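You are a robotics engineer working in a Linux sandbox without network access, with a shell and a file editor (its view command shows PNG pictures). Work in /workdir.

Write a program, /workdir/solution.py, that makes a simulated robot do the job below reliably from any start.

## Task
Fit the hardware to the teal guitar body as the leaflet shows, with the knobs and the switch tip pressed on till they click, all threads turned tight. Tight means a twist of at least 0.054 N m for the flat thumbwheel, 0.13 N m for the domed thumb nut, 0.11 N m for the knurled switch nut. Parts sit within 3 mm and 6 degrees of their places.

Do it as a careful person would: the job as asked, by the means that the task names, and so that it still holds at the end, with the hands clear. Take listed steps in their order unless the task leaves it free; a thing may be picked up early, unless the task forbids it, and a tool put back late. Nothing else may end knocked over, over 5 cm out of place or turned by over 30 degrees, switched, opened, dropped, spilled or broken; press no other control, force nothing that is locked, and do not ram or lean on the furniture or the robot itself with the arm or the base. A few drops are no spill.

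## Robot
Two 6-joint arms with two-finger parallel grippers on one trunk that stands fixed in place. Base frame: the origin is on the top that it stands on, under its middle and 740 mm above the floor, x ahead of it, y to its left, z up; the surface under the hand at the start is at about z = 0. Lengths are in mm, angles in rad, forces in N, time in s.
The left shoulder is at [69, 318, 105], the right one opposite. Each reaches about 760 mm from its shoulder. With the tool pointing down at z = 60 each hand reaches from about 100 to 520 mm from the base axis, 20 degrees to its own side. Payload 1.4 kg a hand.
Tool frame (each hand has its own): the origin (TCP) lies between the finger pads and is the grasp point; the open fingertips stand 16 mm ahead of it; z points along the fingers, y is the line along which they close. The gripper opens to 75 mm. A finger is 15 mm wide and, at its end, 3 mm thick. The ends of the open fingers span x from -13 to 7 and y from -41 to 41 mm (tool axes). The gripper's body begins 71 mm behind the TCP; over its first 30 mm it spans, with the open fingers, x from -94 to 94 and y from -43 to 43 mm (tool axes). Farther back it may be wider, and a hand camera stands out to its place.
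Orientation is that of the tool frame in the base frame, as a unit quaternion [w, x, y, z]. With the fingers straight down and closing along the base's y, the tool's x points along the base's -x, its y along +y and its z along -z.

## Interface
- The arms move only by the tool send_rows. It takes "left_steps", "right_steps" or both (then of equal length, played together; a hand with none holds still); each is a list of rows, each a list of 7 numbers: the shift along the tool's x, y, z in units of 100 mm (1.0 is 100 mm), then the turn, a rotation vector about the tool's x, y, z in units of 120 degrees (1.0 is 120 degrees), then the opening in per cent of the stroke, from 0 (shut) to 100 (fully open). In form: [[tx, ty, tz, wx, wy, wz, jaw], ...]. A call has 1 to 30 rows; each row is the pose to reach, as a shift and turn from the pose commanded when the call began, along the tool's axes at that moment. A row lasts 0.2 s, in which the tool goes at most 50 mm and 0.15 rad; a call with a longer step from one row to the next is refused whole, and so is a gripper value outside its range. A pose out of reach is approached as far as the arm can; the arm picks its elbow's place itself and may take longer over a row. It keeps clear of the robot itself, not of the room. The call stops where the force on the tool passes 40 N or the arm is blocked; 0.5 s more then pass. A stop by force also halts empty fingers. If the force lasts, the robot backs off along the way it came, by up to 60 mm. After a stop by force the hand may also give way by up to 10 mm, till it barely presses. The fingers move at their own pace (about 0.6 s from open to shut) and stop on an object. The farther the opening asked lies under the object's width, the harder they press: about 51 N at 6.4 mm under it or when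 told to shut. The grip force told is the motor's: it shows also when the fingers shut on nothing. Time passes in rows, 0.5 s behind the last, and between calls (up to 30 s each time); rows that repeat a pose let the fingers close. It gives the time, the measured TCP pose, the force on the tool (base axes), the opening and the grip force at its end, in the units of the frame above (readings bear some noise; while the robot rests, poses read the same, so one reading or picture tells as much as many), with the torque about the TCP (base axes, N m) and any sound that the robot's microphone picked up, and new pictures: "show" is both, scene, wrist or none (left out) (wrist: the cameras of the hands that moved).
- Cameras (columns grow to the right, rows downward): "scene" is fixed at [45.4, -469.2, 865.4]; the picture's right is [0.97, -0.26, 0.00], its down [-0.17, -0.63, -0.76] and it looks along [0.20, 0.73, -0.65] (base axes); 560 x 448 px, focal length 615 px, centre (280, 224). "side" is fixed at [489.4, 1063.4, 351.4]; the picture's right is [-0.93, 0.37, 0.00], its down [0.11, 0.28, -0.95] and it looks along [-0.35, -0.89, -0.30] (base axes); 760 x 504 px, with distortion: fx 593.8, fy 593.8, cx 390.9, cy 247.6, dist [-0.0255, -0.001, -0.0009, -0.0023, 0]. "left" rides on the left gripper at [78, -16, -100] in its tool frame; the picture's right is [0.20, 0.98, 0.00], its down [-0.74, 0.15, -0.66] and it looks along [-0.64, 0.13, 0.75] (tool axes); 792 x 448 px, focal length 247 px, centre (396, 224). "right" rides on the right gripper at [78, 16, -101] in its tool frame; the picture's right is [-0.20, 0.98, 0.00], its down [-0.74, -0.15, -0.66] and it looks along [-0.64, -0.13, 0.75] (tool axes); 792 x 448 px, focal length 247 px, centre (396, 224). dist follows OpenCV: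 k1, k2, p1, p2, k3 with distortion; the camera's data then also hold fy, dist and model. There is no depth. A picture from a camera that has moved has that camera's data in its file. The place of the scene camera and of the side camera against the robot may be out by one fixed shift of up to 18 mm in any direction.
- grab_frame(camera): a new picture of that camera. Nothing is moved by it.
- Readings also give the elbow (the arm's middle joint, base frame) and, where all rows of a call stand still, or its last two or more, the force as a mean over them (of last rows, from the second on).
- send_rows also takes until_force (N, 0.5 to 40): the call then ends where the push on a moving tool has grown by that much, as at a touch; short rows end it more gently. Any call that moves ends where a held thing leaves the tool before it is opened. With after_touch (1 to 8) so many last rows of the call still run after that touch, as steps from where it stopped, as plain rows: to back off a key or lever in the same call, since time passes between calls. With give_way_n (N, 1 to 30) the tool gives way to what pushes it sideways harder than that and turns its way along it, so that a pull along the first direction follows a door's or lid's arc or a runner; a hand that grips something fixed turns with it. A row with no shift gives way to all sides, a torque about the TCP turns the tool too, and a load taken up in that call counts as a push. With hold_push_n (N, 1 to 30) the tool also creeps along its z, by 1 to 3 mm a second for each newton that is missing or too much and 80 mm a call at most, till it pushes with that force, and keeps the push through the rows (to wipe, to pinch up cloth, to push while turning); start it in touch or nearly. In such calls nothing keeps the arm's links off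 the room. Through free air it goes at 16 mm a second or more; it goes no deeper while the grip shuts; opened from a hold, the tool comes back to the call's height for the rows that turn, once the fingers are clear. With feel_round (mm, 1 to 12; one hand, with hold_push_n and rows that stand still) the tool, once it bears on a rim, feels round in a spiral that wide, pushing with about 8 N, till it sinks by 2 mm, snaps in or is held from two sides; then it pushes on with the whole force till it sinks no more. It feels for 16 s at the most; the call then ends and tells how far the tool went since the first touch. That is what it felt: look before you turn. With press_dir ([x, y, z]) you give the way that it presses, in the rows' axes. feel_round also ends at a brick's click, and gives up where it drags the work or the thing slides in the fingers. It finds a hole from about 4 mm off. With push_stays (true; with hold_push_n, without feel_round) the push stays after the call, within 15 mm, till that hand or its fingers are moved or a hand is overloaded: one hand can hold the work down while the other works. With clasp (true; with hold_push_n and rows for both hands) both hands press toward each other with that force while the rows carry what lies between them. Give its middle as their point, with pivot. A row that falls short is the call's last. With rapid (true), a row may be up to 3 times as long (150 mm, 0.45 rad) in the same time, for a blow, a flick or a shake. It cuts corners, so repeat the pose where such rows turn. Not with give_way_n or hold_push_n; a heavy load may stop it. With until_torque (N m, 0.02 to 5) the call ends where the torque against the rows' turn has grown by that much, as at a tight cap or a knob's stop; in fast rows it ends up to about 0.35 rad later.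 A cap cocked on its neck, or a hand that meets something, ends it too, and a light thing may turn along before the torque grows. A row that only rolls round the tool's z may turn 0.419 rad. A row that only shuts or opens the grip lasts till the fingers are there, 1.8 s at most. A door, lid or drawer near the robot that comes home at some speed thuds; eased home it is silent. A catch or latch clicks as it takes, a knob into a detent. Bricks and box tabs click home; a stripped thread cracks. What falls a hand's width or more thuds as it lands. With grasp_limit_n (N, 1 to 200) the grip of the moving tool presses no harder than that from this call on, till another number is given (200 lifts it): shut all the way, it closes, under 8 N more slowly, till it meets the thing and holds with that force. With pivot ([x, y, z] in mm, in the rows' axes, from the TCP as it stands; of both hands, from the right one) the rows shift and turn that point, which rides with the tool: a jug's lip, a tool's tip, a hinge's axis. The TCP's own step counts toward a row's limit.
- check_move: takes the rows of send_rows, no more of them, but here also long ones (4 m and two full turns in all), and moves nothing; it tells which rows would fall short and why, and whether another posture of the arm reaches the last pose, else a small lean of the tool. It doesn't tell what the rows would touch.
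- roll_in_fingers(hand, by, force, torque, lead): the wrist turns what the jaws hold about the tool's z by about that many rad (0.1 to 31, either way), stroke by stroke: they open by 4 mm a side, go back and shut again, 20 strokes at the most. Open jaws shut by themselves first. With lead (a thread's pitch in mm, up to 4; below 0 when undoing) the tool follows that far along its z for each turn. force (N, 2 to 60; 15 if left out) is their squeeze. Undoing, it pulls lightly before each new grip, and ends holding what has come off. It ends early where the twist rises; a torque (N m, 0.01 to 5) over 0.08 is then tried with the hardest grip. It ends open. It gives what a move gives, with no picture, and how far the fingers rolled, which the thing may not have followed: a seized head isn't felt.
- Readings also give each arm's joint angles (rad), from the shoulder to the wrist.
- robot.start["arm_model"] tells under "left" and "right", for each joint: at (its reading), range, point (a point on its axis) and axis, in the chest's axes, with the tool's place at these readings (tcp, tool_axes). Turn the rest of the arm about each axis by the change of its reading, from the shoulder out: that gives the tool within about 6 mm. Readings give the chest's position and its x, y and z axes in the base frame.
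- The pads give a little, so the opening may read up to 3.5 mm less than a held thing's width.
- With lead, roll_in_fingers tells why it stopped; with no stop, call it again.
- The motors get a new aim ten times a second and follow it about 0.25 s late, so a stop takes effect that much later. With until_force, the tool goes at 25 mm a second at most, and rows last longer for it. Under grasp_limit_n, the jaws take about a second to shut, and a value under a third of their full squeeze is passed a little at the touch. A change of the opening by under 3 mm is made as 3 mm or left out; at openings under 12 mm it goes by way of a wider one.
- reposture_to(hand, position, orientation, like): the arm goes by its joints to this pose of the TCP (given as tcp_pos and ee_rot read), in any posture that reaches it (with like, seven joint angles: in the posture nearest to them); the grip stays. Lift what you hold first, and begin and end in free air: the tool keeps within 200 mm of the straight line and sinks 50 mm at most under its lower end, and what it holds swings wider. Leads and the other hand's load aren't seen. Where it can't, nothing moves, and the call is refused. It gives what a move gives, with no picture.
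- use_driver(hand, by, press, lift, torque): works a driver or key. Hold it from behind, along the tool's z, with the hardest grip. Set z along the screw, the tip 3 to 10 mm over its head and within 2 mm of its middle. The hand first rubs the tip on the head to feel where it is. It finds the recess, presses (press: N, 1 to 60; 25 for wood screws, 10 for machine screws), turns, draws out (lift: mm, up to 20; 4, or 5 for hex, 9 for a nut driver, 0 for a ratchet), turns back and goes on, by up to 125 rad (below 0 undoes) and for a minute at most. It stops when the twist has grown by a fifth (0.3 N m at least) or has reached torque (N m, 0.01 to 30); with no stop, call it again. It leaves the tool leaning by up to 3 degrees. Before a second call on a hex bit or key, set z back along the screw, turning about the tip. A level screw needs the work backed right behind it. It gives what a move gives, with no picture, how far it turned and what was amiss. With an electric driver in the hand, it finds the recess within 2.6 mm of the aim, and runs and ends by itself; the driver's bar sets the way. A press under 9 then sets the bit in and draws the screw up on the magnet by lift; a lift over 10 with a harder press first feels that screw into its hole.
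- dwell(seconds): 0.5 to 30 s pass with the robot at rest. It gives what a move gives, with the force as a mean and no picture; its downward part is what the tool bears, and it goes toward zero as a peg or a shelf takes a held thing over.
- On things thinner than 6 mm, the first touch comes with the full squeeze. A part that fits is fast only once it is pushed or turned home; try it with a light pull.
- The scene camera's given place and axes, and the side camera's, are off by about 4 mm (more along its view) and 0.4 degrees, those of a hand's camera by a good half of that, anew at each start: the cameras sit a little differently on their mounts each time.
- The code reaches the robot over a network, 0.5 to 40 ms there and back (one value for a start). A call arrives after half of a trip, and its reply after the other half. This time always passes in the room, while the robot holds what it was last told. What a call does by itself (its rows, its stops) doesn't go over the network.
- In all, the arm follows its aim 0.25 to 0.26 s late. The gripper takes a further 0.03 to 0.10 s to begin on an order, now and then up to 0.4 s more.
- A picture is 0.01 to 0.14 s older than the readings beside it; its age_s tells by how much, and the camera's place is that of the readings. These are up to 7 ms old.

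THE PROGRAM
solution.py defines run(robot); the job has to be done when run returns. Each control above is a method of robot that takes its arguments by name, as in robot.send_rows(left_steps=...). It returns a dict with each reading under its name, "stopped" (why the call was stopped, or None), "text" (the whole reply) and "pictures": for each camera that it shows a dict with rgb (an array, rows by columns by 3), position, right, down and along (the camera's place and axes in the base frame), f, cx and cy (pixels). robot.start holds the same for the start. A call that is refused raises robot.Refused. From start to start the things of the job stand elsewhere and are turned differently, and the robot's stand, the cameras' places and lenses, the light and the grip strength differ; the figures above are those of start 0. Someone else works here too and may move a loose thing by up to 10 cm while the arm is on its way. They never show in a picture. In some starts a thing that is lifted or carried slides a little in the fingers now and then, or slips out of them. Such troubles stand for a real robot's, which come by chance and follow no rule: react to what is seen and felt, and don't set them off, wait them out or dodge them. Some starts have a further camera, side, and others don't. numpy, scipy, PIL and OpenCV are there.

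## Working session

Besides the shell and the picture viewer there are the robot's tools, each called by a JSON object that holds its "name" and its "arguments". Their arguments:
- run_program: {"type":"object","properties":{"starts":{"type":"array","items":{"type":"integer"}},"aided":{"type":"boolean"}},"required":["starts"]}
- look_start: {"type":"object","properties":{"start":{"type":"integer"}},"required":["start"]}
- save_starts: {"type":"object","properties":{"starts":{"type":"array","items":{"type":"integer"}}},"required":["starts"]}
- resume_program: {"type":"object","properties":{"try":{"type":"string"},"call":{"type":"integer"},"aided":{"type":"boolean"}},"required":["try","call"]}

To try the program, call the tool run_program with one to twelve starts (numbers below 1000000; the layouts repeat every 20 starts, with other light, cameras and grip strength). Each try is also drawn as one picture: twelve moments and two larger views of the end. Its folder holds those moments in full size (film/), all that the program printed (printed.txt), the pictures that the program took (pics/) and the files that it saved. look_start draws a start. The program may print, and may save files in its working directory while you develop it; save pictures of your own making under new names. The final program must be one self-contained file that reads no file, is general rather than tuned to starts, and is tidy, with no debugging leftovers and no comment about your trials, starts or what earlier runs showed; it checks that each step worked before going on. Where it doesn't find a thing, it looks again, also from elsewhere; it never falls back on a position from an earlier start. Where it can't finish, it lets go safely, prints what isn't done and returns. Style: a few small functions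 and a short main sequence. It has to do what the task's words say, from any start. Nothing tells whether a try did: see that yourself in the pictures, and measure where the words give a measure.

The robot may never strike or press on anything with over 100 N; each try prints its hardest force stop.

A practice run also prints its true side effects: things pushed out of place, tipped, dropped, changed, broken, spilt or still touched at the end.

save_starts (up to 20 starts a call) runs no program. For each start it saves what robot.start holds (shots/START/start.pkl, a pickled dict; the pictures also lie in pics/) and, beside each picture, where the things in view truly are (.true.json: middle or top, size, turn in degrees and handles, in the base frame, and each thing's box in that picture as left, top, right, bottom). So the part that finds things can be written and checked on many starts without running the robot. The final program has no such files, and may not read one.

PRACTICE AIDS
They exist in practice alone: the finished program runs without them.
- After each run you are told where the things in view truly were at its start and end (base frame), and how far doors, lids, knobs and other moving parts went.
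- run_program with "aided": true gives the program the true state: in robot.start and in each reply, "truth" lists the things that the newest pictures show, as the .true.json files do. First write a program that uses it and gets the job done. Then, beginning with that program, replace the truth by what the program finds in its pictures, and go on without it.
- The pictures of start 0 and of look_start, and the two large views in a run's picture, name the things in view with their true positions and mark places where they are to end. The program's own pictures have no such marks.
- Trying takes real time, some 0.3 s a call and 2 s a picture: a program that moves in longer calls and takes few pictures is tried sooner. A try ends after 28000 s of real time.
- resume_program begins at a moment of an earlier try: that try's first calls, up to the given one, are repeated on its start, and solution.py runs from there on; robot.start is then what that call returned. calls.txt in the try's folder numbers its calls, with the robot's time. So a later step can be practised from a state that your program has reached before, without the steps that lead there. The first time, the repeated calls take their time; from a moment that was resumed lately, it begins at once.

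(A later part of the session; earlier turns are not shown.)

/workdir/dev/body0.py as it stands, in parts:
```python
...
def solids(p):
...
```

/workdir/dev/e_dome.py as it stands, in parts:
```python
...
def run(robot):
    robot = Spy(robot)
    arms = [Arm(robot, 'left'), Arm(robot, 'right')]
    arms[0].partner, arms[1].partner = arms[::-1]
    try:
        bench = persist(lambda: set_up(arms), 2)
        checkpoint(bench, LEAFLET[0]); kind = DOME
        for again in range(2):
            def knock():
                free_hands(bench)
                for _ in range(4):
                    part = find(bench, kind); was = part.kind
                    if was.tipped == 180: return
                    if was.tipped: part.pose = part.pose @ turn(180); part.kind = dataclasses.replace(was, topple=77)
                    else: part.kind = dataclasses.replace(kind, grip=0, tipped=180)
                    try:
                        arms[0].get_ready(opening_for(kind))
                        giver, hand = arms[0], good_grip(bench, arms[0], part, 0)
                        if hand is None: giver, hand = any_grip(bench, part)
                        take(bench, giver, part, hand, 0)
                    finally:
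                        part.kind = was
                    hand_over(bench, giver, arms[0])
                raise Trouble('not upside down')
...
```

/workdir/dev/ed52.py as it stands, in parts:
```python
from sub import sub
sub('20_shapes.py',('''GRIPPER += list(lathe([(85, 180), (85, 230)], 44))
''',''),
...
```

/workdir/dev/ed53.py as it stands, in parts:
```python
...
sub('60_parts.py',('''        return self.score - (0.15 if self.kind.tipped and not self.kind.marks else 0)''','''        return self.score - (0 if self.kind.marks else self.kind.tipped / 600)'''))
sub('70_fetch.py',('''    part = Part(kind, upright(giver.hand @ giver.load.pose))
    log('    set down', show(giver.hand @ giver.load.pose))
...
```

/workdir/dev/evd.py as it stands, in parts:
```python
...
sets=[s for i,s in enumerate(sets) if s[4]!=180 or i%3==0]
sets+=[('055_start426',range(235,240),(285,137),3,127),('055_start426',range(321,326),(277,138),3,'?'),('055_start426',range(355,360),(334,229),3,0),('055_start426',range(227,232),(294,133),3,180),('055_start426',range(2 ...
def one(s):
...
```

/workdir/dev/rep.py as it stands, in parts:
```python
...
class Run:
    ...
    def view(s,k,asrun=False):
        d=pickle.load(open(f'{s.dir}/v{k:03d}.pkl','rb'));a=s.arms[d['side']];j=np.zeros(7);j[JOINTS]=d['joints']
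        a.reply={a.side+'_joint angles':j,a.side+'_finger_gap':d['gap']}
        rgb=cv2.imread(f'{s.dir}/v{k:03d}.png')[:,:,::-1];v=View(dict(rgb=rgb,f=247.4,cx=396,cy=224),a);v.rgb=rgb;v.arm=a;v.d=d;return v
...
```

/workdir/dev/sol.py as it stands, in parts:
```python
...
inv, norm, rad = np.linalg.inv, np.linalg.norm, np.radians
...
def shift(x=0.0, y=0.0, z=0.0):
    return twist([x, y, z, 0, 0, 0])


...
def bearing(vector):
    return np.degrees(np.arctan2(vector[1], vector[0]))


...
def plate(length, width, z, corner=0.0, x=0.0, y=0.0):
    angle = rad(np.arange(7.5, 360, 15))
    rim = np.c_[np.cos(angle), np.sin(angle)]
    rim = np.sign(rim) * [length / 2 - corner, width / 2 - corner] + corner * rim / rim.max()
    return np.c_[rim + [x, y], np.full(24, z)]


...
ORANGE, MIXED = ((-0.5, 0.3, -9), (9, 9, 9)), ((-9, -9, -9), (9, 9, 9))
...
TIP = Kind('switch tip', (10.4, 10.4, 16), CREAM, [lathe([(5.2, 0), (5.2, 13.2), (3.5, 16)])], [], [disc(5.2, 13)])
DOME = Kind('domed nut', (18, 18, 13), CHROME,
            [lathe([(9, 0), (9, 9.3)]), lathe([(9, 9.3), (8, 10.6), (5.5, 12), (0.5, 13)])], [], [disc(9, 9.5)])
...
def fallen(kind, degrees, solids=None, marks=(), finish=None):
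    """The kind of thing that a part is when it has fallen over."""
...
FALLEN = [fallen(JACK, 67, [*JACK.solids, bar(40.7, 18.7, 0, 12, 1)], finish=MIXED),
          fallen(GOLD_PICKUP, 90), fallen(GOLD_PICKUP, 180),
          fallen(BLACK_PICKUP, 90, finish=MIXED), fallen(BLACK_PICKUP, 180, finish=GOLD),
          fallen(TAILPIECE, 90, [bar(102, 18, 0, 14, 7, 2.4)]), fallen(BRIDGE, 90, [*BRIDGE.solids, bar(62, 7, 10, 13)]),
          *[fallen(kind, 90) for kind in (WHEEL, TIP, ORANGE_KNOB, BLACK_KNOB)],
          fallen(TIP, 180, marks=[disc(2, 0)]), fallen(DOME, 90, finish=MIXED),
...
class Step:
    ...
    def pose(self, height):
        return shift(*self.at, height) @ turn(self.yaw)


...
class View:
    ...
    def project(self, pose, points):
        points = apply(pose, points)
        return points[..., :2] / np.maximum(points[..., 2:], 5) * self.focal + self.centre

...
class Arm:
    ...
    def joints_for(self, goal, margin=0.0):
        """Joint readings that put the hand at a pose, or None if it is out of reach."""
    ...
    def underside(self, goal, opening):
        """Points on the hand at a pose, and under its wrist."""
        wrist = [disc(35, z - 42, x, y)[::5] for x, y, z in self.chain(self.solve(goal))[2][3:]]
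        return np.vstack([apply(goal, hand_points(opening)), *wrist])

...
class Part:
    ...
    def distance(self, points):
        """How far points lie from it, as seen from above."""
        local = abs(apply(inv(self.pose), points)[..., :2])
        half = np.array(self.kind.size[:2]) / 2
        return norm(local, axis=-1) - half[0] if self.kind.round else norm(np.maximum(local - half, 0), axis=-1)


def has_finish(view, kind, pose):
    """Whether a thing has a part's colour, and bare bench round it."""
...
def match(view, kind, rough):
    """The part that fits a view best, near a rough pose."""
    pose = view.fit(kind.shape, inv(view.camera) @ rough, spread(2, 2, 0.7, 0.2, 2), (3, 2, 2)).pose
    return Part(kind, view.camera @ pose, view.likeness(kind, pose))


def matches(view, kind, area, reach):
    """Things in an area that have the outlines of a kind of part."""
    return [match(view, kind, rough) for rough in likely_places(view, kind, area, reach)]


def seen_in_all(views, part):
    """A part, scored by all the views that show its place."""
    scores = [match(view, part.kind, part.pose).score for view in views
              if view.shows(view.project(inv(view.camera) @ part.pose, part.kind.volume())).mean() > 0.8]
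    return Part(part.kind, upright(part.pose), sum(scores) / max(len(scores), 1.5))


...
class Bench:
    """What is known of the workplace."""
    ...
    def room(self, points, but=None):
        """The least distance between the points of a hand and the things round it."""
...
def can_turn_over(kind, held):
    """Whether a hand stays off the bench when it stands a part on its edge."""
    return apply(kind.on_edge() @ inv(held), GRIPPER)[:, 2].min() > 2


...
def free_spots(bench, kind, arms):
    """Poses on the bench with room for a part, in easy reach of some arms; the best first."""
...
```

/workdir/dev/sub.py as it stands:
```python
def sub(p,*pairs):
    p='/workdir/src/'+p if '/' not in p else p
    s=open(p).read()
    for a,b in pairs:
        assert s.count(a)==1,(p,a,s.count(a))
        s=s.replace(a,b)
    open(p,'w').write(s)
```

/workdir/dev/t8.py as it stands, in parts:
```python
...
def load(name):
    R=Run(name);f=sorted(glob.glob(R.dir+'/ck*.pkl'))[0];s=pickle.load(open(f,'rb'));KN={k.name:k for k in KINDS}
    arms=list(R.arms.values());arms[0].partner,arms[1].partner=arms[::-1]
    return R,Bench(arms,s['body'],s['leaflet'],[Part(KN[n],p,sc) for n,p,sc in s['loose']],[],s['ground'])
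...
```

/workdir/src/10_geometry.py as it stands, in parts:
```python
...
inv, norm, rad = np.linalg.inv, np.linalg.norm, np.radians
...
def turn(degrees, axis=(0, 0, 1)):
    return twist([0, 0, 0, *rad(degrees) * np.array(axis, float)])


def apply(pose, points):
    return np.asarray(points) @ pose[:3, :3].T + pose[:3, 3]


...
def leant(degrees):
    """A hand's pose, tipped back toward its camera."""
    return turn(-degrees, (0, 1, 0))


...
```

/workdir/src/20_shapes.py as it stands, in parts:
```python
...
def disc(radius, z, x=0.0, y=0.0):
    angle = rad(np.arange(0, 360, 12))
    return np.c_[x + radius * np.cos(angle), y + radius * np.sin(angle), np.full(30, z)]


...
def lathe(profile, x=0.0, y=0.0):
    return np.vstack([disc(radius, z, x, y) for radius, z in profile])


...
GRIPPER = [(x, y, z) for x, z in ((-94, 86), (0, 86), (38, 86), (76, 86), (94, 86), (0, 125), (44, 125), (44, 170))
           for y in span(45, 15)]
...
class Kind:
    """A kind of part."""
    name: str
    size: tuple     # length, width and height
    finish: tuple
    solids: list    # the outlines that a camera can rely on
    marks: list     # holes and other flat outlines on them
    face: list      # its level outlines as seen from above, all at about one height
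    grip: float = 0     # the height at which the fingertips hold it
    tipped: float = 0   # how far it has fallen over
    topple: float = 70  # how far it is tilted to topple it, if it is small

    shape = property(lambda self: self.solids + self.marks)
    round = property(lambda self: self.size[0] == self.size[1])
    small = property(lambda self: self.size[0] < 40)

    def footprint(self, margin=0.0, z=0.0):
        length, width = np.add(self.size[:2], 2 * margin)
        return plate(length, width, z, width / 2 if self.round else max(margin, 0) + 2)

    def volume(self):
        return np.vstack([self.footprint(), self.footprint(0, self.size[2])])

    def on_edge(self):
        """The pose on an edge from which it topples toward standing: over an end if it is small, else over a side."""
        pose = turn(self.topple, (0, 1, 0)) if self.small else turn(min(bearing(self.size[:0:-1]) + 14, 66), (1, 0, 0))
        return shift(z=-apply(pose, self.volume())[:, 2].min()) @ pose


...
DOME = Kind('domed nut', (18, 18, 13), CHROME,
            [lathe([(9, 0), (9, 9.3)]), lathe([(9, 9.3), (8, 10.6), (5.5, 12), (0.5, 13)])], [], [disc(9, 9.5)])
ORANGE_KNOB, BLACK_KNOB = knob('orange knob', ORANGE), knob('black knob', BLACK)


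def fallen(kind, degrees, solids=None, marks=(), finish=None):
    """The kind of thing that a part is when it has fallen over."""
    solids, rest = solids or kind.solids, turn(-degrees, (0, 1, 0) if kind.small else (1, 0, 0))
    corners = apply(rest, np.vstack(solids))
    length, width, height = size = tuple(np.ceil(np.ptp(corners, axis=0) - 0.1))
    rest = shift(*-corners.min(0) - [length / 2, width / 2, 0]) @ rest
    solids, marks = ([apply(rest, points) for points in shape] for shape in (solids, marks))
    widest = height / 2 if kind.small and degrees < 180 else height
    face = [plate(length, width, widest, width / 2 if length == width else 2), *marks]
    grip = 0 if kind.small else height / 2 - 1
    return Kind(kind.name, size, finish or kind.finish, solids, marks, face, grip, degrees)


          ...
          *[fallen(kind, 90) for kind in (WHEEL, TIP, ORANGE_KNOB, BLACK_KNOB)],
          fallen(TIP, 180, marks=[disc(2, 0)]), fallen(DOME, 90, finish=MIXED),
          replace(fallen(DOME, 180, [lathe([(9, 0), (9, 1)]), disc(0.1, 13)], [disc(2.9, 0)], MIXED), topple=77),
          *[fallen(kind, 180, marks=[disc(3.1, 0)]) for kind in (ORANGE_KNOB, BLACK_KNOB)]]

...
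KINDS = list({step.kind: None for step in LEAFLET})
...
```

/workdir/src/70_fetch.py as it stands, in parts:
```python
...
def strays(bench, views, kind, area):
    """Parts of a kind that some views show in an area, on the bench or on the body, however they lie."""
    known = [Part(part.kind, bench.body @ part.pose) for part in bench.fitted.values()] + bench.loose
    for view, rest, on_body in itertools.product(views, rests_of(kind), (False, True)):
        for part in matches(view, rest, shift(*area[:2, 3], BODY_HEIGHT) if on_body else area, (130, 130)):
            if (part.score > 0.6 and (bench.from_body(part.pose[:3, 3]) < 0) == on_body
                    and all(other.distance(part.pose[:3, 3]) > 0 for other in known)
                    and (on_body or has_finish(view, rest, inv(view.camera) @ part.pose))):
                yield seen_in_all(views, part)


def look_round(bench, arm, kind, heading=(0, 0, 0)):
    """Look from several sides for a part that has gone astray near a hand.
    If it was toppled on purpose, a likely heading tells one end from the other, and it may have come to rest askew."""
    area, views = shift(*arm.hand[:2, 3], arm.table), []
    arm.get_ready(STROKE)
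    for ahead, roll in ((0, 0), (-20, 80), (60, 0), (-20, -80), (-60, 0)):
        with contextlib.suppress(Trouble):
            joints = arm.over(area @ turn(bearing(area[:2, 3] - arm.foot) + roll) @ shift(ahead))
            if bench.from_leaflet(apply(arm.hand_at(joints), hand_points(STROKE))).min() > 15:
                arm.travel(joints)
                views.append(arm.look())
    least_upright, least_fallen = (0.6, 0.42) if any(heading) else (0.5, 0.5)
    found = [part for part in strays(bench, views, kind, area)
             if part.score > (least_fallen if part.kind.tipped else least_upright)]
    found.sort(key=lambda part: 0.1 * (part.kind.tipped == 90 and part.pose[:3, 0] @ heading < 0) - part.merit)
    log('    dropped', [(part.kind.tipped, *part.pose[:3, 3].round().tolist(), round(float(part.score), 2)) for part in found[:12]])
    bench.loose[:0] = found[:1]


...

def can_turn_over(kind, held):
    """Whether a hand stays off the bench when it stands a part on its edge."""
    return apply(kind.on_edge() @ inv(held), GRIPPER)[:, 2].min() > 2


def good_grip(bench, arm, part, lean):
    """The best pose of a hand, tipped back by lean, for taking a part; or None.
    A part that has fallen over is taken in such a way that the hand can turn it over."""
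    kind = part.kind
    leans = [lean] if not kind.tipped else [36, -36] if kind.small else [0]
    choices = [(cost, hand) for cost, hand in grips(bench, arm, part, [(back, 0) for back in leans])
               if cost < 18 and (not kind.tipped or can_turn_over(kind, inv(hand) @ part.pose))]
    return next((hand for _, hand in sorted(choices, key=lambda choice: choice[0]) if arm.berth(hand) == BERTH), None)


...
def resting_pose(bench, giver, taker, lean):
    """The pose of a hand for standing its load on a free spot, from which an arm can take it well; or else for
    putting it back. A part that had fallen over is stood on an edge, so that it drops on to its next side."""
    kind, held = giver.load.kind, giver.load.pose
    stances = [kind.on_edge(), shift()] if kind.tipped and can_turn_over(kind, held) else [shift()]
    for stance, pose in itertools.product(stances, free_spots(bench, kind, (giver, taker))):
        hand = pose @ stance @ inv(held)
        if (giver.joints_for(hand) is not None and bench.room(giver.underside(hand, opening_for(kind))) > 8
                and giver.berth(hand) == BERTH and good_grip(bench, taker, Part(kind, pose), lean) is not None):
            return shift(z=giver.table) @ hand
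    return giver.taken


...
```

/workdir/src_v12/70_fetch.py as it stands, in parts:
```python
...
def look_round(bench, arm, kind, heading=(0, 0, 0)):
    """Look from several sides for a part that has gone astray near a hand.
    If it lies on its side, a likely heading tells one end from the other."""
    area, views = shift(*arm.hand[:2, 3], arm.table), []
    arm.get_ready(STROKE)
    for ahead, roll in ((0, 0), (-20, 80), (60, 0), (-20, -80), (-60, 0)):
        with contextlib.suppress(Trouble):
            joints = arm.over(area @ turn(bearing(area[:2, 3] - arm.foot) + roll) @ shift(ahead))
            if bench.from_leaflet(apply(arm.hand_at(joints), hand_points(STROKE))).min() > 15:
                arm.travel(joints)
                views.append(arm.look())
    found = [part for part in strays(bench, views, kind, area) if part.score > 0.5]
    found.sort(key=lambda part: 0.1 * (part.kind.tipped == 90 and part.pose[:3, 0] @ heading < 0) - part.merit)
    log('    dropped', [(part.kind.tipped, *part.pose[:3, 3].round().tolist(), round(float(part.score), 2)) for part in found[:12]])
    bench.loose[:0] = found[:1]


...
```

```bash
cd /workdir/dev; cat sheet.py; cat > /tmp/t.py <<'E'
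from rep import *
ims=[]
for name,k0,at in (('056_start433',44,(284,481)),('056_start413',43,(283,487)),('056_start413',63,(290,502)),('056_start413',83,(287,492)),('056_start413',97,(327,556)),('056_start433',61,(270,465))):
    R=Run(name)
    for k in range(k0,k0+5):
        v=R.view(k);u=v.project(inv(v.camera),np.array([*at,11.]))
        im=cv2.getRectSubPix(np.ascontiguousarray(v.rgb[:,:,::-1]),(56,40),tuple(map(float,u)))
        ims.append(cv2.resize(im,None,fx=5,fy=5,interpolation=cv2.INTER_CUBIC))
cv2.imwrite('/workdir/view/d1.png',np.vstack([np.hstack(ims[i:i+5]) for i in range(0,30,5)]))
E
PYTHONPATH=. python3 /tmp/t.py
```

```text
import cv2,numpy as np
def sheet(ims,n,path,labels=None):
    ims=[i.copy() for i in ims]
    if labels is not None:
        for i,l in zip(ims,labels): cv2.putText(i,str(l),(4,16),0,0.55,(0,0,0),3);cv2.putText(i,str(l),(4,16),0,0.55,(0,255,255),1)
    H=max(i.shape[0] for i in ims); W=max(i.shape[1] for i in ims)
    ims=[cv2.copyMakeBorder(i,0,H-i.shape[0],0,W-i.shape[1],0) for i in ims]
    while len(ims)%n: ims.append(np.zeros_like(ims[0]))
    cv2.imwrite(path,np.vstack([np.hstack(ims[i:i+n]) for i in range(0,len(ims),n)]),[1,90])Traceback (most recent call last):
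  File "/tmp/t.py", line 1, in <module>
    from rep import *
  File "/workdir/dev/rep.py", line 1, in <module>
    from sol import *
  File "/workdir/dev/sol.py", line 12, in <module>
    import cv2
ModuleNotFoundError: No module named 'cv2'
```

View /workdir/view/d1.png

```text
The path /workdir/view/d1.png does not exist. Please provide a valid path.
```

```bash
cd /workdir/dev; PYTHONPATH=.:$PYTHONPATH python3 /tmp/t.py
```

```text
(no output)
```

View /workdir/view/d1.png

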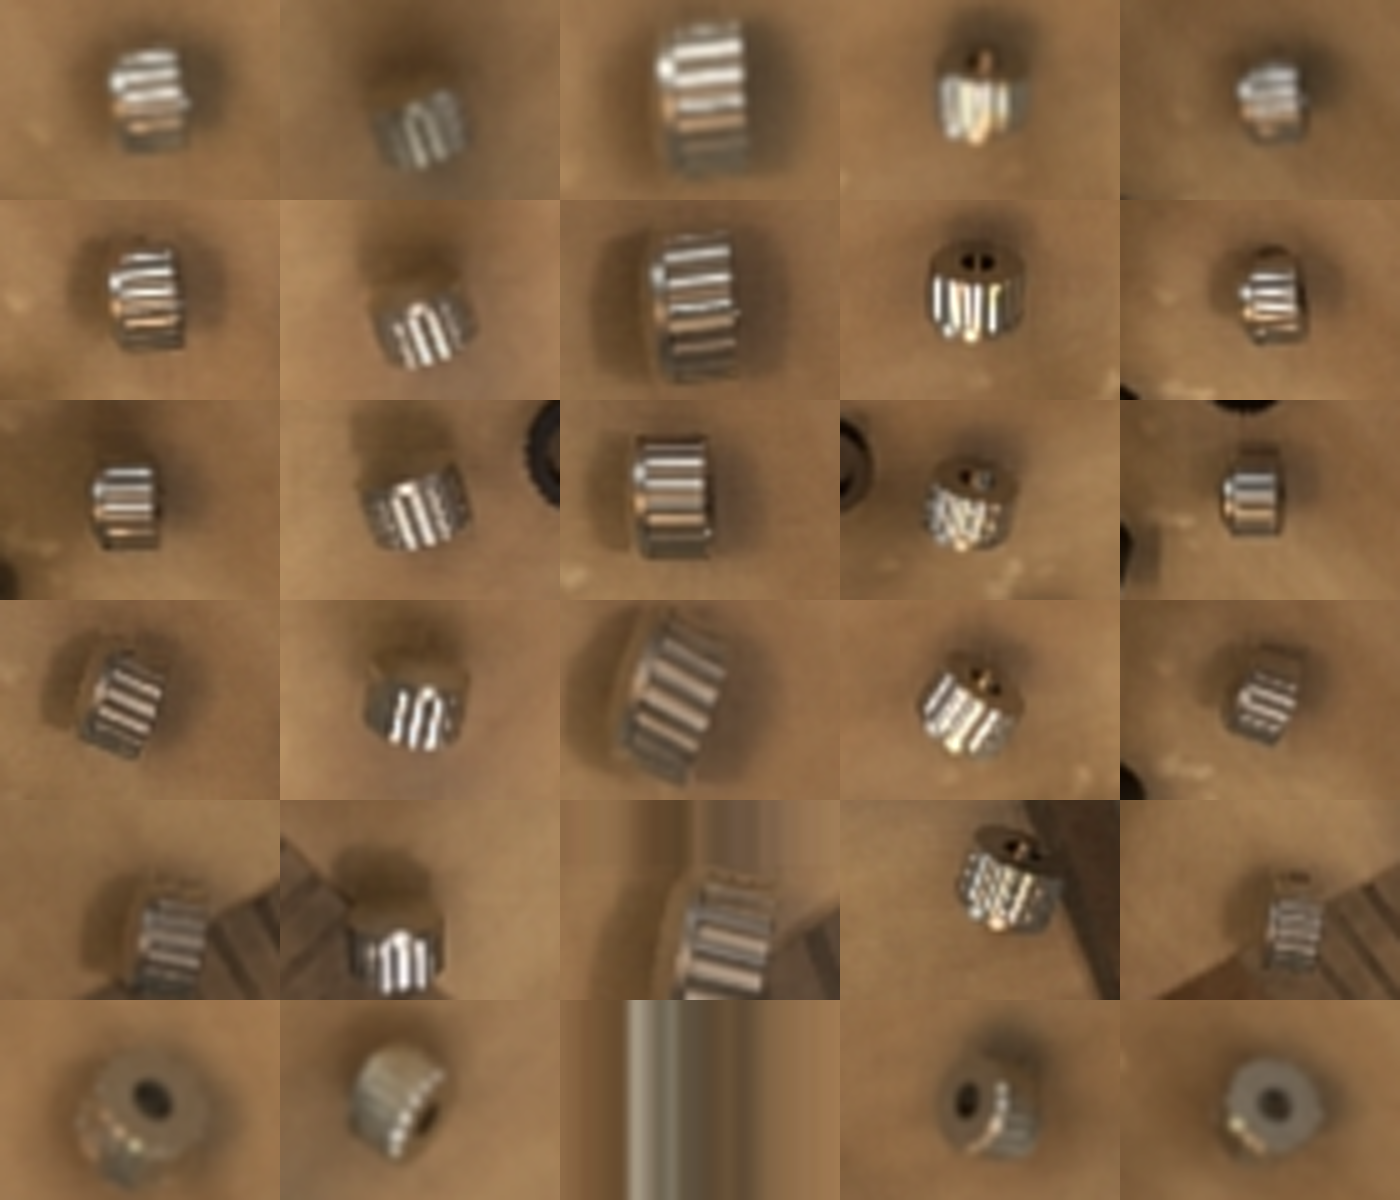

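```bash
cd /workdir/dev; cat > /tmp/t.py <<'E'
from rep import *
import sol
def strip(z0,z1,a0,a1,r=9):
    a=rad(np.arange(a0,a1+1,12));return np.vstack([np.c_[r*np.cos(a),r*np.sin(a),np.full(len(a),z)] for z in (z0,z1)])
base=[k for k in FALLEN if k.name=='domed nut' and k.tipped==90][0]
band=fallen(DOME,90,DOME.solids[:1],finish=MIXED)
print(band.size)
upper=replace(band,solids=[np.maximum(band.solids[0],[-99,-99,9])])
upper2=replace(band,solids=[np.maximum(band.solids[0],[-99,-99,6])])
fl=[np.array([[x,y+d,9+np.sqrt(81-(y+d)**2)] for x in (-4.4,4.4) for d in (-.5,.5)]) for y in (-4.5,-1.5,1.5,4.5)]
flutes=replace(upper,face=[plate(10,18,13,1)])
V=dict(base=base,band=band,upper=upper,upper2=upper2,face13=flutes,up=DOME,down=[k for k in FALLEN if k.name=='domed nut' and k.tipped==180][0])
for name,k0,at in (('056_start433',44,(284,481)),('056_start413',43,(283,487)),('056_start413',63,(290,502)),('056_start413',83,(287,492)),('056_start413',97,(327,556)),('056_start433',61,(270,465)),('056_start433',36,(280,499)),('056_start426',36,(333,242)),('055_start426',235,(290,137))):
    R=Run(name);views=[R.view(k) for k in range(k0,k0+5)]
    print(name,k0)
    for n,kind in V.items():
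        c=[seen_in_all(views,p) for v in views for p in matches(v,kind,shift(*at,2),(40,40)) if p.score>0.6 and has_finish(v,kind,inv(v.camera)@p.pose)]
        c.sort(key=lambda p:-p.score)
        print('   ',n,[(*(p.place-at).round().tolist(),round(bearing(p.pose[:3,0])%180),round(float(p.score),2)) for p in c[:5]])
E
PYTHONPATH=.:$PYTHONPATH python3 /tmp/t.py
```

```text
(np.float64(10.0), np.float64(18.0), np.float64(18.0))
056_start433 44
    base [(1.0, 0.0, 148, 0.52), (-5.0, 1.0, 80, 0.45)]
    band [(-1.0, 2.0, 152, 0.55), (-1.0, 2.0, 152, 0.54), (-2.0, 2.0, 151, 0.54), (-0.0, 2.0, 152, 0.54)]
    upper [(-2.0, 3.0, 152, 0.58), (-1.0, 2.0, 152, 0.57), (-4.0, 3.0, 156, 0.43), (-3.0, 3.0, 156, 0.43), (2.0, 1.0, 152, 0.35)]
    upper2 []
    face13 [(-2.0, 2.0, 152, 0.58), (-2.0, 2.0, 152, 0.5), (1.0, 2.0, 156, 0.46), (1.0, 2.0, 156, 0.46), (-3.0, 3.0, 156, 0.43)]
    up [(-3.0, 2.0, 0, 0.55), (-4.0, 1.0, 180, 0.53)]
    down []
056_start413 43
    base [(-0.0, -1.0, 152, 0.55), (0.0, 2.0, 151, 0.52)]
    band [(-1.0, 2.0, 148, 0.56), (-2.0, 2.0, 147, 0.56), (-0.0, 1.0, 145, 0.54), (-3.0, 2.0, 152, 0.49)]
    upper [(-2.0, 2.0, 148, 0.6), (-1.0, 2.0, 148, 0.59), (1.0, -1.0, 152, 0.47), (-5.0, 3.0, 152, 0.43), (1.0, -0.0, 152, 0.41)]
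    upper2 [(-1.0, 1.0, 144, 0.55), (-1.0, 1.0, 144, 0.55), (-2.0, 2.0, 148, 0.52), (-1.0, 2.0, 148, 0.52), (-5.0, 4.0, 152, 0.26)]
    face13 [(-2.0, 2.0, 152, 0.6), (-1.0, 1.0, 152, 0.53), (-1.0, 1.0, 152, 0.53), (-2.0, 0.0, 152, 0.52), (-1.0, 0.0, 152, 0.52)]
    up [(0.0, 2.0, 180, 0.57)]
    down [(-5.0, -5.0, 0, 0.34)]
056_start413 63
    base [(-19.0, -26.0, 164, 0.67), (-13.0, -26.0, 164, 0.65), (-16.0, -28.0, 8, 0.64), (2.0, -3.0, 148, 0.56), (-1.0, 1.0, 151, 0.54)]
    band [(-16.0, -27.0, 16, 0.67), (-17.0, -27.0, 16, 0.65), (1.0, -1.0, 144, 0.59), (2.0, -2.0, 144, 0.59), (-20.0, -29.0, 40, 0.53)]
    upper [(-16.0, -27.0, 16, 0.55), (-16.0, -27.0, 16, 0.48), (3.0, -4.0, 140, 0.45), (-1.0, 1.0, 152, 0.44), (-19.0, -29.0, 40, 0.44)]
    upper2 [(-15.0, -27.0, 16, 0.61), (-16.0, -27.0, 16, 0.61), (-20.0, -29.0, 40, 0.47), (-14.0, -26.0, 84, 0.46), (-19.0, -29.0, 40, 0.46)]
    face13 [(-0.0, -2.0, 144, 0.54), (1.0, -2.0, 144, 0.54), (-0.0, 1.0, 155, 0.46), (0.0, 1.0, 156, 0.44), (-14.0, -26.0, 84, 0.41)]
    up [(-15.0, -25.0, 0, 0.86), (-18.0, -27.0, 0, 0.83), (-13.0, -27.0, 0, 0.83), (2.0, -0.0, 180, 0.53)]
    down [(-18.0, -28.0, 180, 0.58), (-13.0, -28.0, 0, 0.39), (-22.0, -31.0, 180, 0.25), (-23.0, -24.0, 180, 0.24)]
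056_start413 83
    base [(3.0, -3.0, 116, 0.44)]
    band [(-1.0, 0.0, 120, 0.43), (-1.0, -0.0, 120, 0.43), (0.0, 1.0, 120, 0.41)]
    upper [(-1.0, 0.0, 120, 0.37), (-1.0, -0.0, 120, 0.37), (3.0, -4.0, 116, 0.35), (3.0, -3.0, 116, 0.35), (-1.0, 2.0, 120, 0.33)]
    upper2 [(-1.0, 0.0, 120, 0.39), (-1.0, -0.0, 120, 0.39), (-1.0, 3.0, 120, 0.33), (4.0, -5.0, 116, 0.19), (3.0, -4.0, 116, 0.19)]
    face13 [(2.0, -4.0, 116, 0.39), (-1.0, -0.0, 120, 0.38), (-1.0, 0.0, 120, 0.37), (2.0, -3.0, 116, 0.37)]
    up [(2.0, -0.0, 0, 0.55), (2.0, -2.0, 0, 0.54), (-2.0, 3.0, 180, 0.41)]
    down []
056_start413 97
    base []
    band [(33.0, 28.0, 80, 0.26), (9.0, -0.0, 136, 0.17)]
    upper [(9.0, -0.0, 136, 0.27), (1.0, 6.0, 132, 0.26), (0.0, 6.0, 132, 0.24), (32.0, 28.0, 80, 0.23)]
    upper2 [(2.0, 5.0, 132, 0.26), (32.0, 28.0, 79, 0.25), (1.0, 5.0, 132, 0.24), (9.0, -0.0, 136, 0.19)]
    face13 [(1.0, 6.0, 140, 0.49), (-3.0, 8.0, 140, 0.48), (-2.0, 8.0, 140, 0.48), (0.0, 7.0, 140, 0.43), (9.0, 0.0, 136, 0.27)]
    up []
    down []
056_start433 61
    base [(-2.0, 3.0, 172, 0.46), (-1.0, 2.0, 172, 0.37)]
    band [(4.0, 4.0, 28, 0.41), (4.0, 4.0, 28, 0.4), (-2.0, 3.0, 165, 0.37), (-2.0, 3.0, 164, 0.35)]
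    upper []
    upper2 [(4.0, 2.0, 100, 0.43), (-2.0, 3.0, 164, 0.33), (-3.0, 2.0, 165, 0.31)]
    face13 [(-3.0, 3.0, 160, 0.28)]
    up [(3.0, 3.0, 180, 0.58), (-1.0, 2.0, 180, 0.55), (4.0, -1.0, 180, 0.45)]
    down [(-3.0, 1.0, 0, 0.57), (-2.0, 1.0, 180, 0.54)]
056_start433 36
    base []
    band []
    upper []
    upper2 []
    face13 []
    up [(-0.0, -1.0, 180, 0.76), (-0.0, 1.0, 180, 0.75), (-1.0, 2.0, 0, 0.74), (1.0, -1.0, 180, 0.68), (-4.0, 2.0, 180, 0.62)]
    down [(0.0, -0.0, 0, 0.9), (-1.0, 0.0, 180, 0.9), (-2.0, 0.0, 180, 0.89), (-0.0, -1.0, 0, 0.78), (-3.0, 1.0, 180, 0.77)]
056_start426 36
    base [(3.0, 3.0, 51, 0.45)]
    band []
    upper []
    upper2 []
    face13 []
    up [(2.0, 1.0, 0, 0.61), (0.0, 3.0, 180, 0.51)]
    down [(-1.0, 1.0, 0, 0.7), (-0.0, 2.0, 0, 0.7), (1.0, 1.0, 0, 0.7), (1.0, -0.0, 180, 0.7), (1.0, 2.0, 180, 0.7)]
055_start426 235
    base [(-14.0, -0.0, 60, 0.48), (-10.0, 21.0, 164, 0.4)]
    band []
    upper []
    upper2 []
    face13 []
    up [(-13.0, 3.0, 180, 0.47)]
    down [(-15.0, 5.0, 180, 0.4)]
```

```bash
cd /workdir/runs; grep -h "^ROUND" 04[3-7]_*/log.txt 2>/dev/null | python3 -c "
import sys,re,collections
D=collections.defaultdict(list)
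for l in sys.stdin:
    m=re.match(r'ROUND (.*?) (t |views).*seen \((\S+), array.*?, ([\d.]+)\) truth (.*)',l)
    if not m: continue
    tr=re.findall(r'\], (\d+)\)',m[5])
    D[m[1],m[3]].append(m[4]+'/'+','.join(tr))
for k in sorted(D): print(k,' '.join(D[k]))
"; grep -h "dropped \[(" 04[89]_*/log.txt 05[0-5]_*/log.txt | cut -c1-50 | awk '{print $2,$6}' | sort | uniq -c | tr '\n' ' '
```

```text
('black knob', '0') 0.93/0,0 0.93/0,0 0.94/0 0.93/0,0 0.78/0,0
('black knob', '180') 0.91/ 0.92/ 0.92/ 0.94/180 0.94/ 0.92/180,0 0.86/ 0.93/180,0 0.95/
('black knob', '90') 0.87/ 0.89/ 0.89/90 0.91/90 0.87/0,90 0.91/90 0.93/90 0.91/90 0.93/90 0.89/90 0.9/90 0.91/90 0.82/90 0.91/90,0 0.84/0,90
('black pickup', '0') 0.8/0 0.82/0 0.84/0 0.83/0 0.84/0 0.8/ 0.84/ 0.83/ 0.88/0 0.83/0
('black pickup', '90') 0.85/
('bridge', '0') 0.95/0 0.83/0 0.94/0 0.96/0 0.88/0 0.94/0 0.93/0 0.95/0 0.96/ 0.95/ 0.96/ 0.96/0 0.96/0
('bridge', '90') 0.9/90 0.83/90 0.83/90 0.85/ 0.86/90
('domed nut', '0') 0.79/0 0.53/127 0.58/ 0.77/180
('domed nut', '180') 0.75/180 0.9/0,180 0.9/0,180 0.71/ 0.89/ 0.88/ 0.9/ 0.89/ 0.9/ 0.9/ 0.89/ 0.89/ 0.9/ 0.9/ 0.88/ 0.89/180 0.91/180 0.93/180 0.93/180
('domed nut', '90') 0.5/90
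('gold pickup', '0') 0.93/0,0 0.89/0 0.64/0,0 0.91/0 0.91/0 0.9/0,0 0.92/0 0.92/0 0.92/0 0.91/0 0.94/0 0.64/0 0.9/0
('gold pickup', '180') 0.96/180 0.96/180 0.96/180 0.96/ 0.96/ 0.96/180 0.96/180 0.96/ 0.96/180 0.96/180 0.96/ 0.96/180 0.96/180 0.97/180 0.96/ 0.98/0
('gold pickup', '90') 0.91/0,0,90 0.94/90 0.94/0,90 0.89/0,0,90 0.91/0,0,90 0.87/0,0,90 0.93/90 0.96/90
('jack plate', '0') 0.92/0 0.85/0 0.91/0 0.81/0 0.81/0 0.82/0 0.9/0 0.87/0 0.93/0 0.9/0 0.85/0
('jack plate', '67') 0.74/67
('orange knob', '0') 0.94/0,0 0.95/0 0.93/0 0.93/0 0.95/0,0 0.95/ 0.94/0,0 0.96/0,0 0.92/0,0 0.93/0
('orange knob', '180') 0.96/ 0.94/ 0.96/ 0.95/ 0.96/ 0.95/ 0.96/ 0.96/0,0,180 0.96/ 0.96/0,0,180 0.97/ 0.96/ 0.96/0,0,180 0.96/ 0.96/ 0.97/ 0.96/
('orange knob', '90') 0.93/90 0.94/ 0.91/ 0.91/ 0.92/ 0.92/ 0.87/0,90 0.91/0,90 0.89/0,0,90 0.88/0,0,90 0.89/0,0,90 0.89/0,0,90 0.89/90 0.9/90 0.89/90 0.88/90 0.88/90 0.9/90 0.88/90 0.88/90 0.89/90 0.93/90 0.83/90 0.88/90 0.93/90 0.89/90 0.88/0,90 0.91/ 0.95/90,0
('ring', '0') 0.95/0
('switch tip', '0') 0.91/ 0.8/ 0.89/ 0.9/ 0.9/ 0.87/ 0.87/ 0.87/ 0.92/ 0.9/ 0.89/ 0.75/ 0.88/
('switch tip', '180') 0.77/
('switch tip', '90') 0.9/ 0.9/ 0.9/ 0.93/ 0.92/ 0.93/ 0.94/ 0.91/ 0.89/ 0.9/ 0.9/ 0.89/ 0.89/ 0.92/ 0.92/ 0.93/ 0.82/ 0.83/ 0.9/ 0.91/ 0.86/ 0.84/ 0.84/ 0.84/ 0.83/ 0.85/ 0.82/ 0.82/ 0.82/ 0.89/ 0.84/ 0.87/ 0.82/ 0.91/ 0.91/ 0.87/
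('tailpiece', '0') 0.95/0 0.88/0 0.87/0 0.87/0 0.86/0 0.87/0 0.86/0 0.93/0 0.87/0 0.9/0
('thumbwheel', '0') 0.95/0,0,0 0.95/0,0 0.94/0,0,0
('washer', '0') 0.96/0
      1 [(0, 0.51),       1 [(0, 0.52)]       1 [(0, 0.57),       1 [(0, 0.61),       1 [(0, 0.61)]       1 [(0, 0.63),       1 [(0, 0.63)]       1 [(0, 0.65)]       1 [(0, 0.66),       1 [(0, 0.77),       1 [(0, 0.8),       2 [(0, 0.81),       5 [(0, 0.82),       1 [(0, 0.83),       1 [(0, 0.84),       2 [(0, 0.85),       3 [(0, 0.86),       2 [(0, 0.87),       1 [(0, 0.9),       1 [(0, 0.91),       1 [(0, 0.92),       6 [(0, 0.93),       5 [(0, 0.94),       1 [(0, 0.94)]       6 [(0, 0.95),       6 [(0, 0.96),       1 [(180, 0.6),       1 [(180, 0.65),       1 [(180, 0.69),       1 [(180, 0.77),       1 [(180, 0.79),       1 [(180, 0.8),       3 [(180, 0.84),       1 [(180, 0.85),       1 [(180, 0.89),       1 [(90, 0.52)]       1 [(90, 0.54),       1 [(90, 0.63),       1 [(90, 0.65),       1 [(90, 0.93), 
```

```bash
cd /workdir/dev; sed -n 153,190p ../runs/056_start426/log.txt | cut -c1-200; cat > /tmp/t.py <<'E'
from rep import *
R=Run('056_start426');s=pickle.load(open(sorted(glob.glob(R.dir+'/ck*.pkl'))[0],'rb'));KN={k.name:k for k in KINDS}
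arms=list(R.arms.values());arms[0].partner,arms[1].partner=arms[::-1]
b=Bench(arms,s['body'],s['leaflet'],[Part(KN[n],p,sc) for n,p,sc in s['loose']],{},s['ground']);a=arms[0]
k0=[k for k in FALLEN if k.name=='domed nut' and k.tipped==180][0]
spots=free_spots(b,k0,(a,a));print(len(spots))
for ang in (70,74,77):
  kind=replace(k0,topple=ang)
  for back in (36,-36):
    for roll in (0,180):
        held=inv(turn(roll)@leant(back))
        if not can_turn_over(kind,held): continue
        n=m=0;best=0
        for pose in spots:
            hand=pose@kind.on_edge()@inv(held)
            if a.joints_for(hand) is not None:
                n+=1;r=b.room(a.underside(hand,32));m+=r>8;best=max(best,r)
        print(ang,back,roll,n,m,round(best,1))
E
PYTHONPATH=.:$PYTHONPATH python3 /tmp/t.py
```

```text
RIGHT
  cpu 7.1
  #105 t=184.9 rows l n=1  z=124.4 Fz=-1.3 gap=31.9 
  #107 t=186.7 rows l n=5  z=108.9 Fz=0.7 gap=31.9 
  #108 t=188.5 rows l n=6  z=31.8 Fz=-0.7 gap=31.9 
  [view 41]
    spot [339.08 242.02   3.     0.     0.03  -0.05] score 0.91 moved [ 5.44 -0.22] 0
  #110 t=189.6 rows l n=2  z=24.3 Fz=0.8 gap=31.9 
  #111 t=190.5 rows l n=2  z=15.7 Fz=0.9 gap=31.9 
  #112 t=191.5 rows l n=2  z=7.1 Fz=4.0 gap=31.9 
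  #113 t=193.1 rows l n=5 {'hold_push_n': 3} z=7.1 Fz=4.1 gap=31.9 
  [view 42]
    part [334.27 242.67   4.67  -0.     0.    -0.05] like 0.84
    landed True [5.31 0.  ]
  #115 t=194.1 rows l n=1  z=23.2 Fz=-1.2 gap=31.9 
  #116 t=194.8 rows l n=1  z=24.2 Fz=-1.1 gap=31.9 
  #117 t=195.8 rows l n=2  z=19.8 Fz=0.0 gap=31.9 
  #118 t=196.7 rows l n=2  z=10.5 Fz=1.1 gap=31.9 
  #119 t=198.3 rows l n=5 {'hold_push_n': 3} z=7.0 Fz=5.7 gap=31.9 
  [view 43]
    part [334.08 242.71   5.01   0.     0.    -0.05] like 0.84
    landed True [2.88 0.59]
  #121 t=199.4 rows l n=1  z=6.6 Fz=3.0 gap=16.8 
  #122 t=200.5 rows l n=2  z=29.3 Fz=-2.6 gap=16.8 
  cpu 1.5
  cpu 4.0
  cpu 0.7
  cpu 0.9
  cpu 3.8
  #130 t=213.6 rows l n=4  z=109.1 Fz=-2.3 gap=16.8 
  #131 t=214.8 rows l n=3  z=108.0 Fz=0.0 gap=16.8 
  #132 t=216.2 rows l n=4  z=17.4 Fz=1.0 gap=16.8 
  #133 t=218.0 rows l n=6 {'hold_push_n': 5} z=5.4 Fz=4.8 gap=16.8 
    set down [340.64 218.67   4.3    0.26  -2.23 -30.32]
  #134 t=218.9 rows l n=1  z=5.8 Fz=3.4 gap=26.7 
  #135 t=219.7 rows l n=1  z=20.0 Fz=-2.7 gap=26.7 
  #136 t=220.6 rows l n=1  z=32.2 Fz=-0.9 gap=26.7 
  #137 t=221.6 rows l n=2  z=105.6 Fz=-2.0 gap=26.7 
856
70 36 0 483 66 74.9
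70 -36 180 485 252 72.0
74 36 0 437 29 75.1
74 -36 180 464 177 71.9
77 36 0 408 25 75.2
77 -36 180 451 138 72.2
```

```bash
cd /workdir/dev; cat > /tmp/ed.py <<'E'
from sub import sub
sub('20_shapes.py',
("""    grip: float = 0     # the height at which the fingertips hold it
    tipped: float = 0   # how far it has fallen over
    topple: float = 70  # how far it is tilted to topple it, if it is small
""","""    grip: float = 0             # the height at which the fingertips hold it
    tipped: float = 0           # how far it has fallen over
    topple: tuple = (70,)       # tilts that topple it if it is small, the surest first
    least_score: float = 0.5    # for being known again after a fall
"""),
("""        \"\"\"The pose on an edge from which it topples toward standing: over an end if it is small, else over a side.\"\"\"
        pose = turn(self.topple, (0, 1, 0)) if self.small else turn(min(bearing(self.size[:0:-1]) + 14, 66), (1, 0, 0))
        return shift(z=-apply(pose, self.volume())[:, 2].min()) @ pose
""","""        \"\"\"Poses on an edge from which it topples toward standing: over an end if it is small, else over a side.\"\"\"
        on_side = turn(min(bearing(self.size[:0:-1]) + 14, 66), (1, 0, 0))
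        poses = [turn(degrees, (0, 1, 0)) for degrees in self.topple] if self.small else [on_side]
        return [shift(z=-apply(pose, self.volume())[:, 2].min()) @ pose for pose in poses]
"""),
("""            [lathe([(9, 0), (9, 9.3)]), lathe([(9, 9.3), (8, 10.6), (5.5, 12), (0.5, 13)])], [], [disc(9, 9.5)])
""","""            [lathe([(9, 0), (9, 9.3)]), lathe([(9, 9.3), (8, 10.6), (5.5, 12), (0.5, 13)])], [], [disc(9, 9.5)],
            least_score=0.62)
"""),
("def fallen(kind, degrees, solids=None, marks=(), finish=None):","def fallen(kind, degrees, solids=None, marks=(), **changes):"),
("    return Kind(kind.name, size, finish or kind.finish, solids, marks, face, grip, degrees)","    return replace(kind, size=size, solids=solids, marks=marks, face=face, grip=grip, tipped=degrees, **changes)"),
("""fallen(DOME, 90, finish=MIXED),
          replace(fallen(DOME, 180, [lathe([(9, 0), (9, 1)]), disc(0.1, 13)], [disc(2.9, 0)], MIXED), topple=77),
""","""fallen(DOME, 90, finish=MIXED, least_score=0.42),
          fallen(DOME, 180, [lathe([(9, 0), (9, 1)]), disc(0.1, 13)], [disc(2.9, 0)], finish=MIXED, topple=(77, 74, 70)),
"""))
sub('70_fetch.py',
("""    If it was toppled on purpose, a likely heading tells one end from the other, and it may have come to rest askew.\"\"\"
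""","""    If it lies on its side, a likely heading tells one end from the other.\"\"\"
"""),
("""    least_upright, least_fallen = (0.6, 0.42) if any(heading) else (0.5, 0.5)
    found = [part for part in strays(bench, views, kind, area)
             if part.score > (least_fallen if part.kind.tipped else least_upright)]
""","""    found = [part for part in strays(bench, views, kind, area) if part.score > part.kind.least_score]
"""),
("other.distance(part.pose[:3, 3]) > 0 for other in known","other.distance(part.pose[:3, 3]) > 5 for other in known"),
("""def can_turn_over(kind, held):
    \"\"\"Whether a hand stays off the bench when it stands a part on its edge.\"\"\"
    return apply(kind.on_edge() @ inv(held), GRIPPER)[:, 2].min() > 2
""","""def ways_to_right(kind, held):
    \"\"\"Poses of a fallen part on its edge in which the hand that holds it stays off the bench.\"\"\"
    return [pose for pose in kind.on_edge() if kind.tipped and apply(pose @ inv(held), GRIPPER)[:, 2].min() > 2]
"""),
("can_turn_over(kind, inv(hand) @ part.pose))]","ways_to_right(kind, inv(hand) @ part.pose))]"),
("""    stances = [kind.on_edge(), shift()] if kind.tipped and can_turn_over(kind, held) else [shift()]
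    for stance, pose in itertools.product(stances, free_spots(bench, kind, (giver, taker))):
""","""    for stance, pose in itertools.product([*ways_to_right(kind, held), shift()], free_spots(bench, kind, (giver, taker))):
"""))
E
PYTHONPATH=.:$PYTHONPATH python3 /tmp/ed.py
sed -i 's/dataclasses.replace(was, topple=77)/was/; s/checkpoint(bench, LEAFLET\[0\]); kind = DOME/checkpoint(bench, LEAFLET[0]); kind = DOME/' e_dome.py
python3 build.py dbg.py e_dome.py; python3 -c "import sol"; grep -n "on_edge\|can_turn" ../src/*.py
```

```text
../src/20_shapes.py:112:    def on_edge(self):
../src/70_fetch.py:127:    return [pose for pose in kind.on_edge() if kind.tipped and apply(pose @ inv(held), GRIPPER)[:, 2].min() > 2]
```

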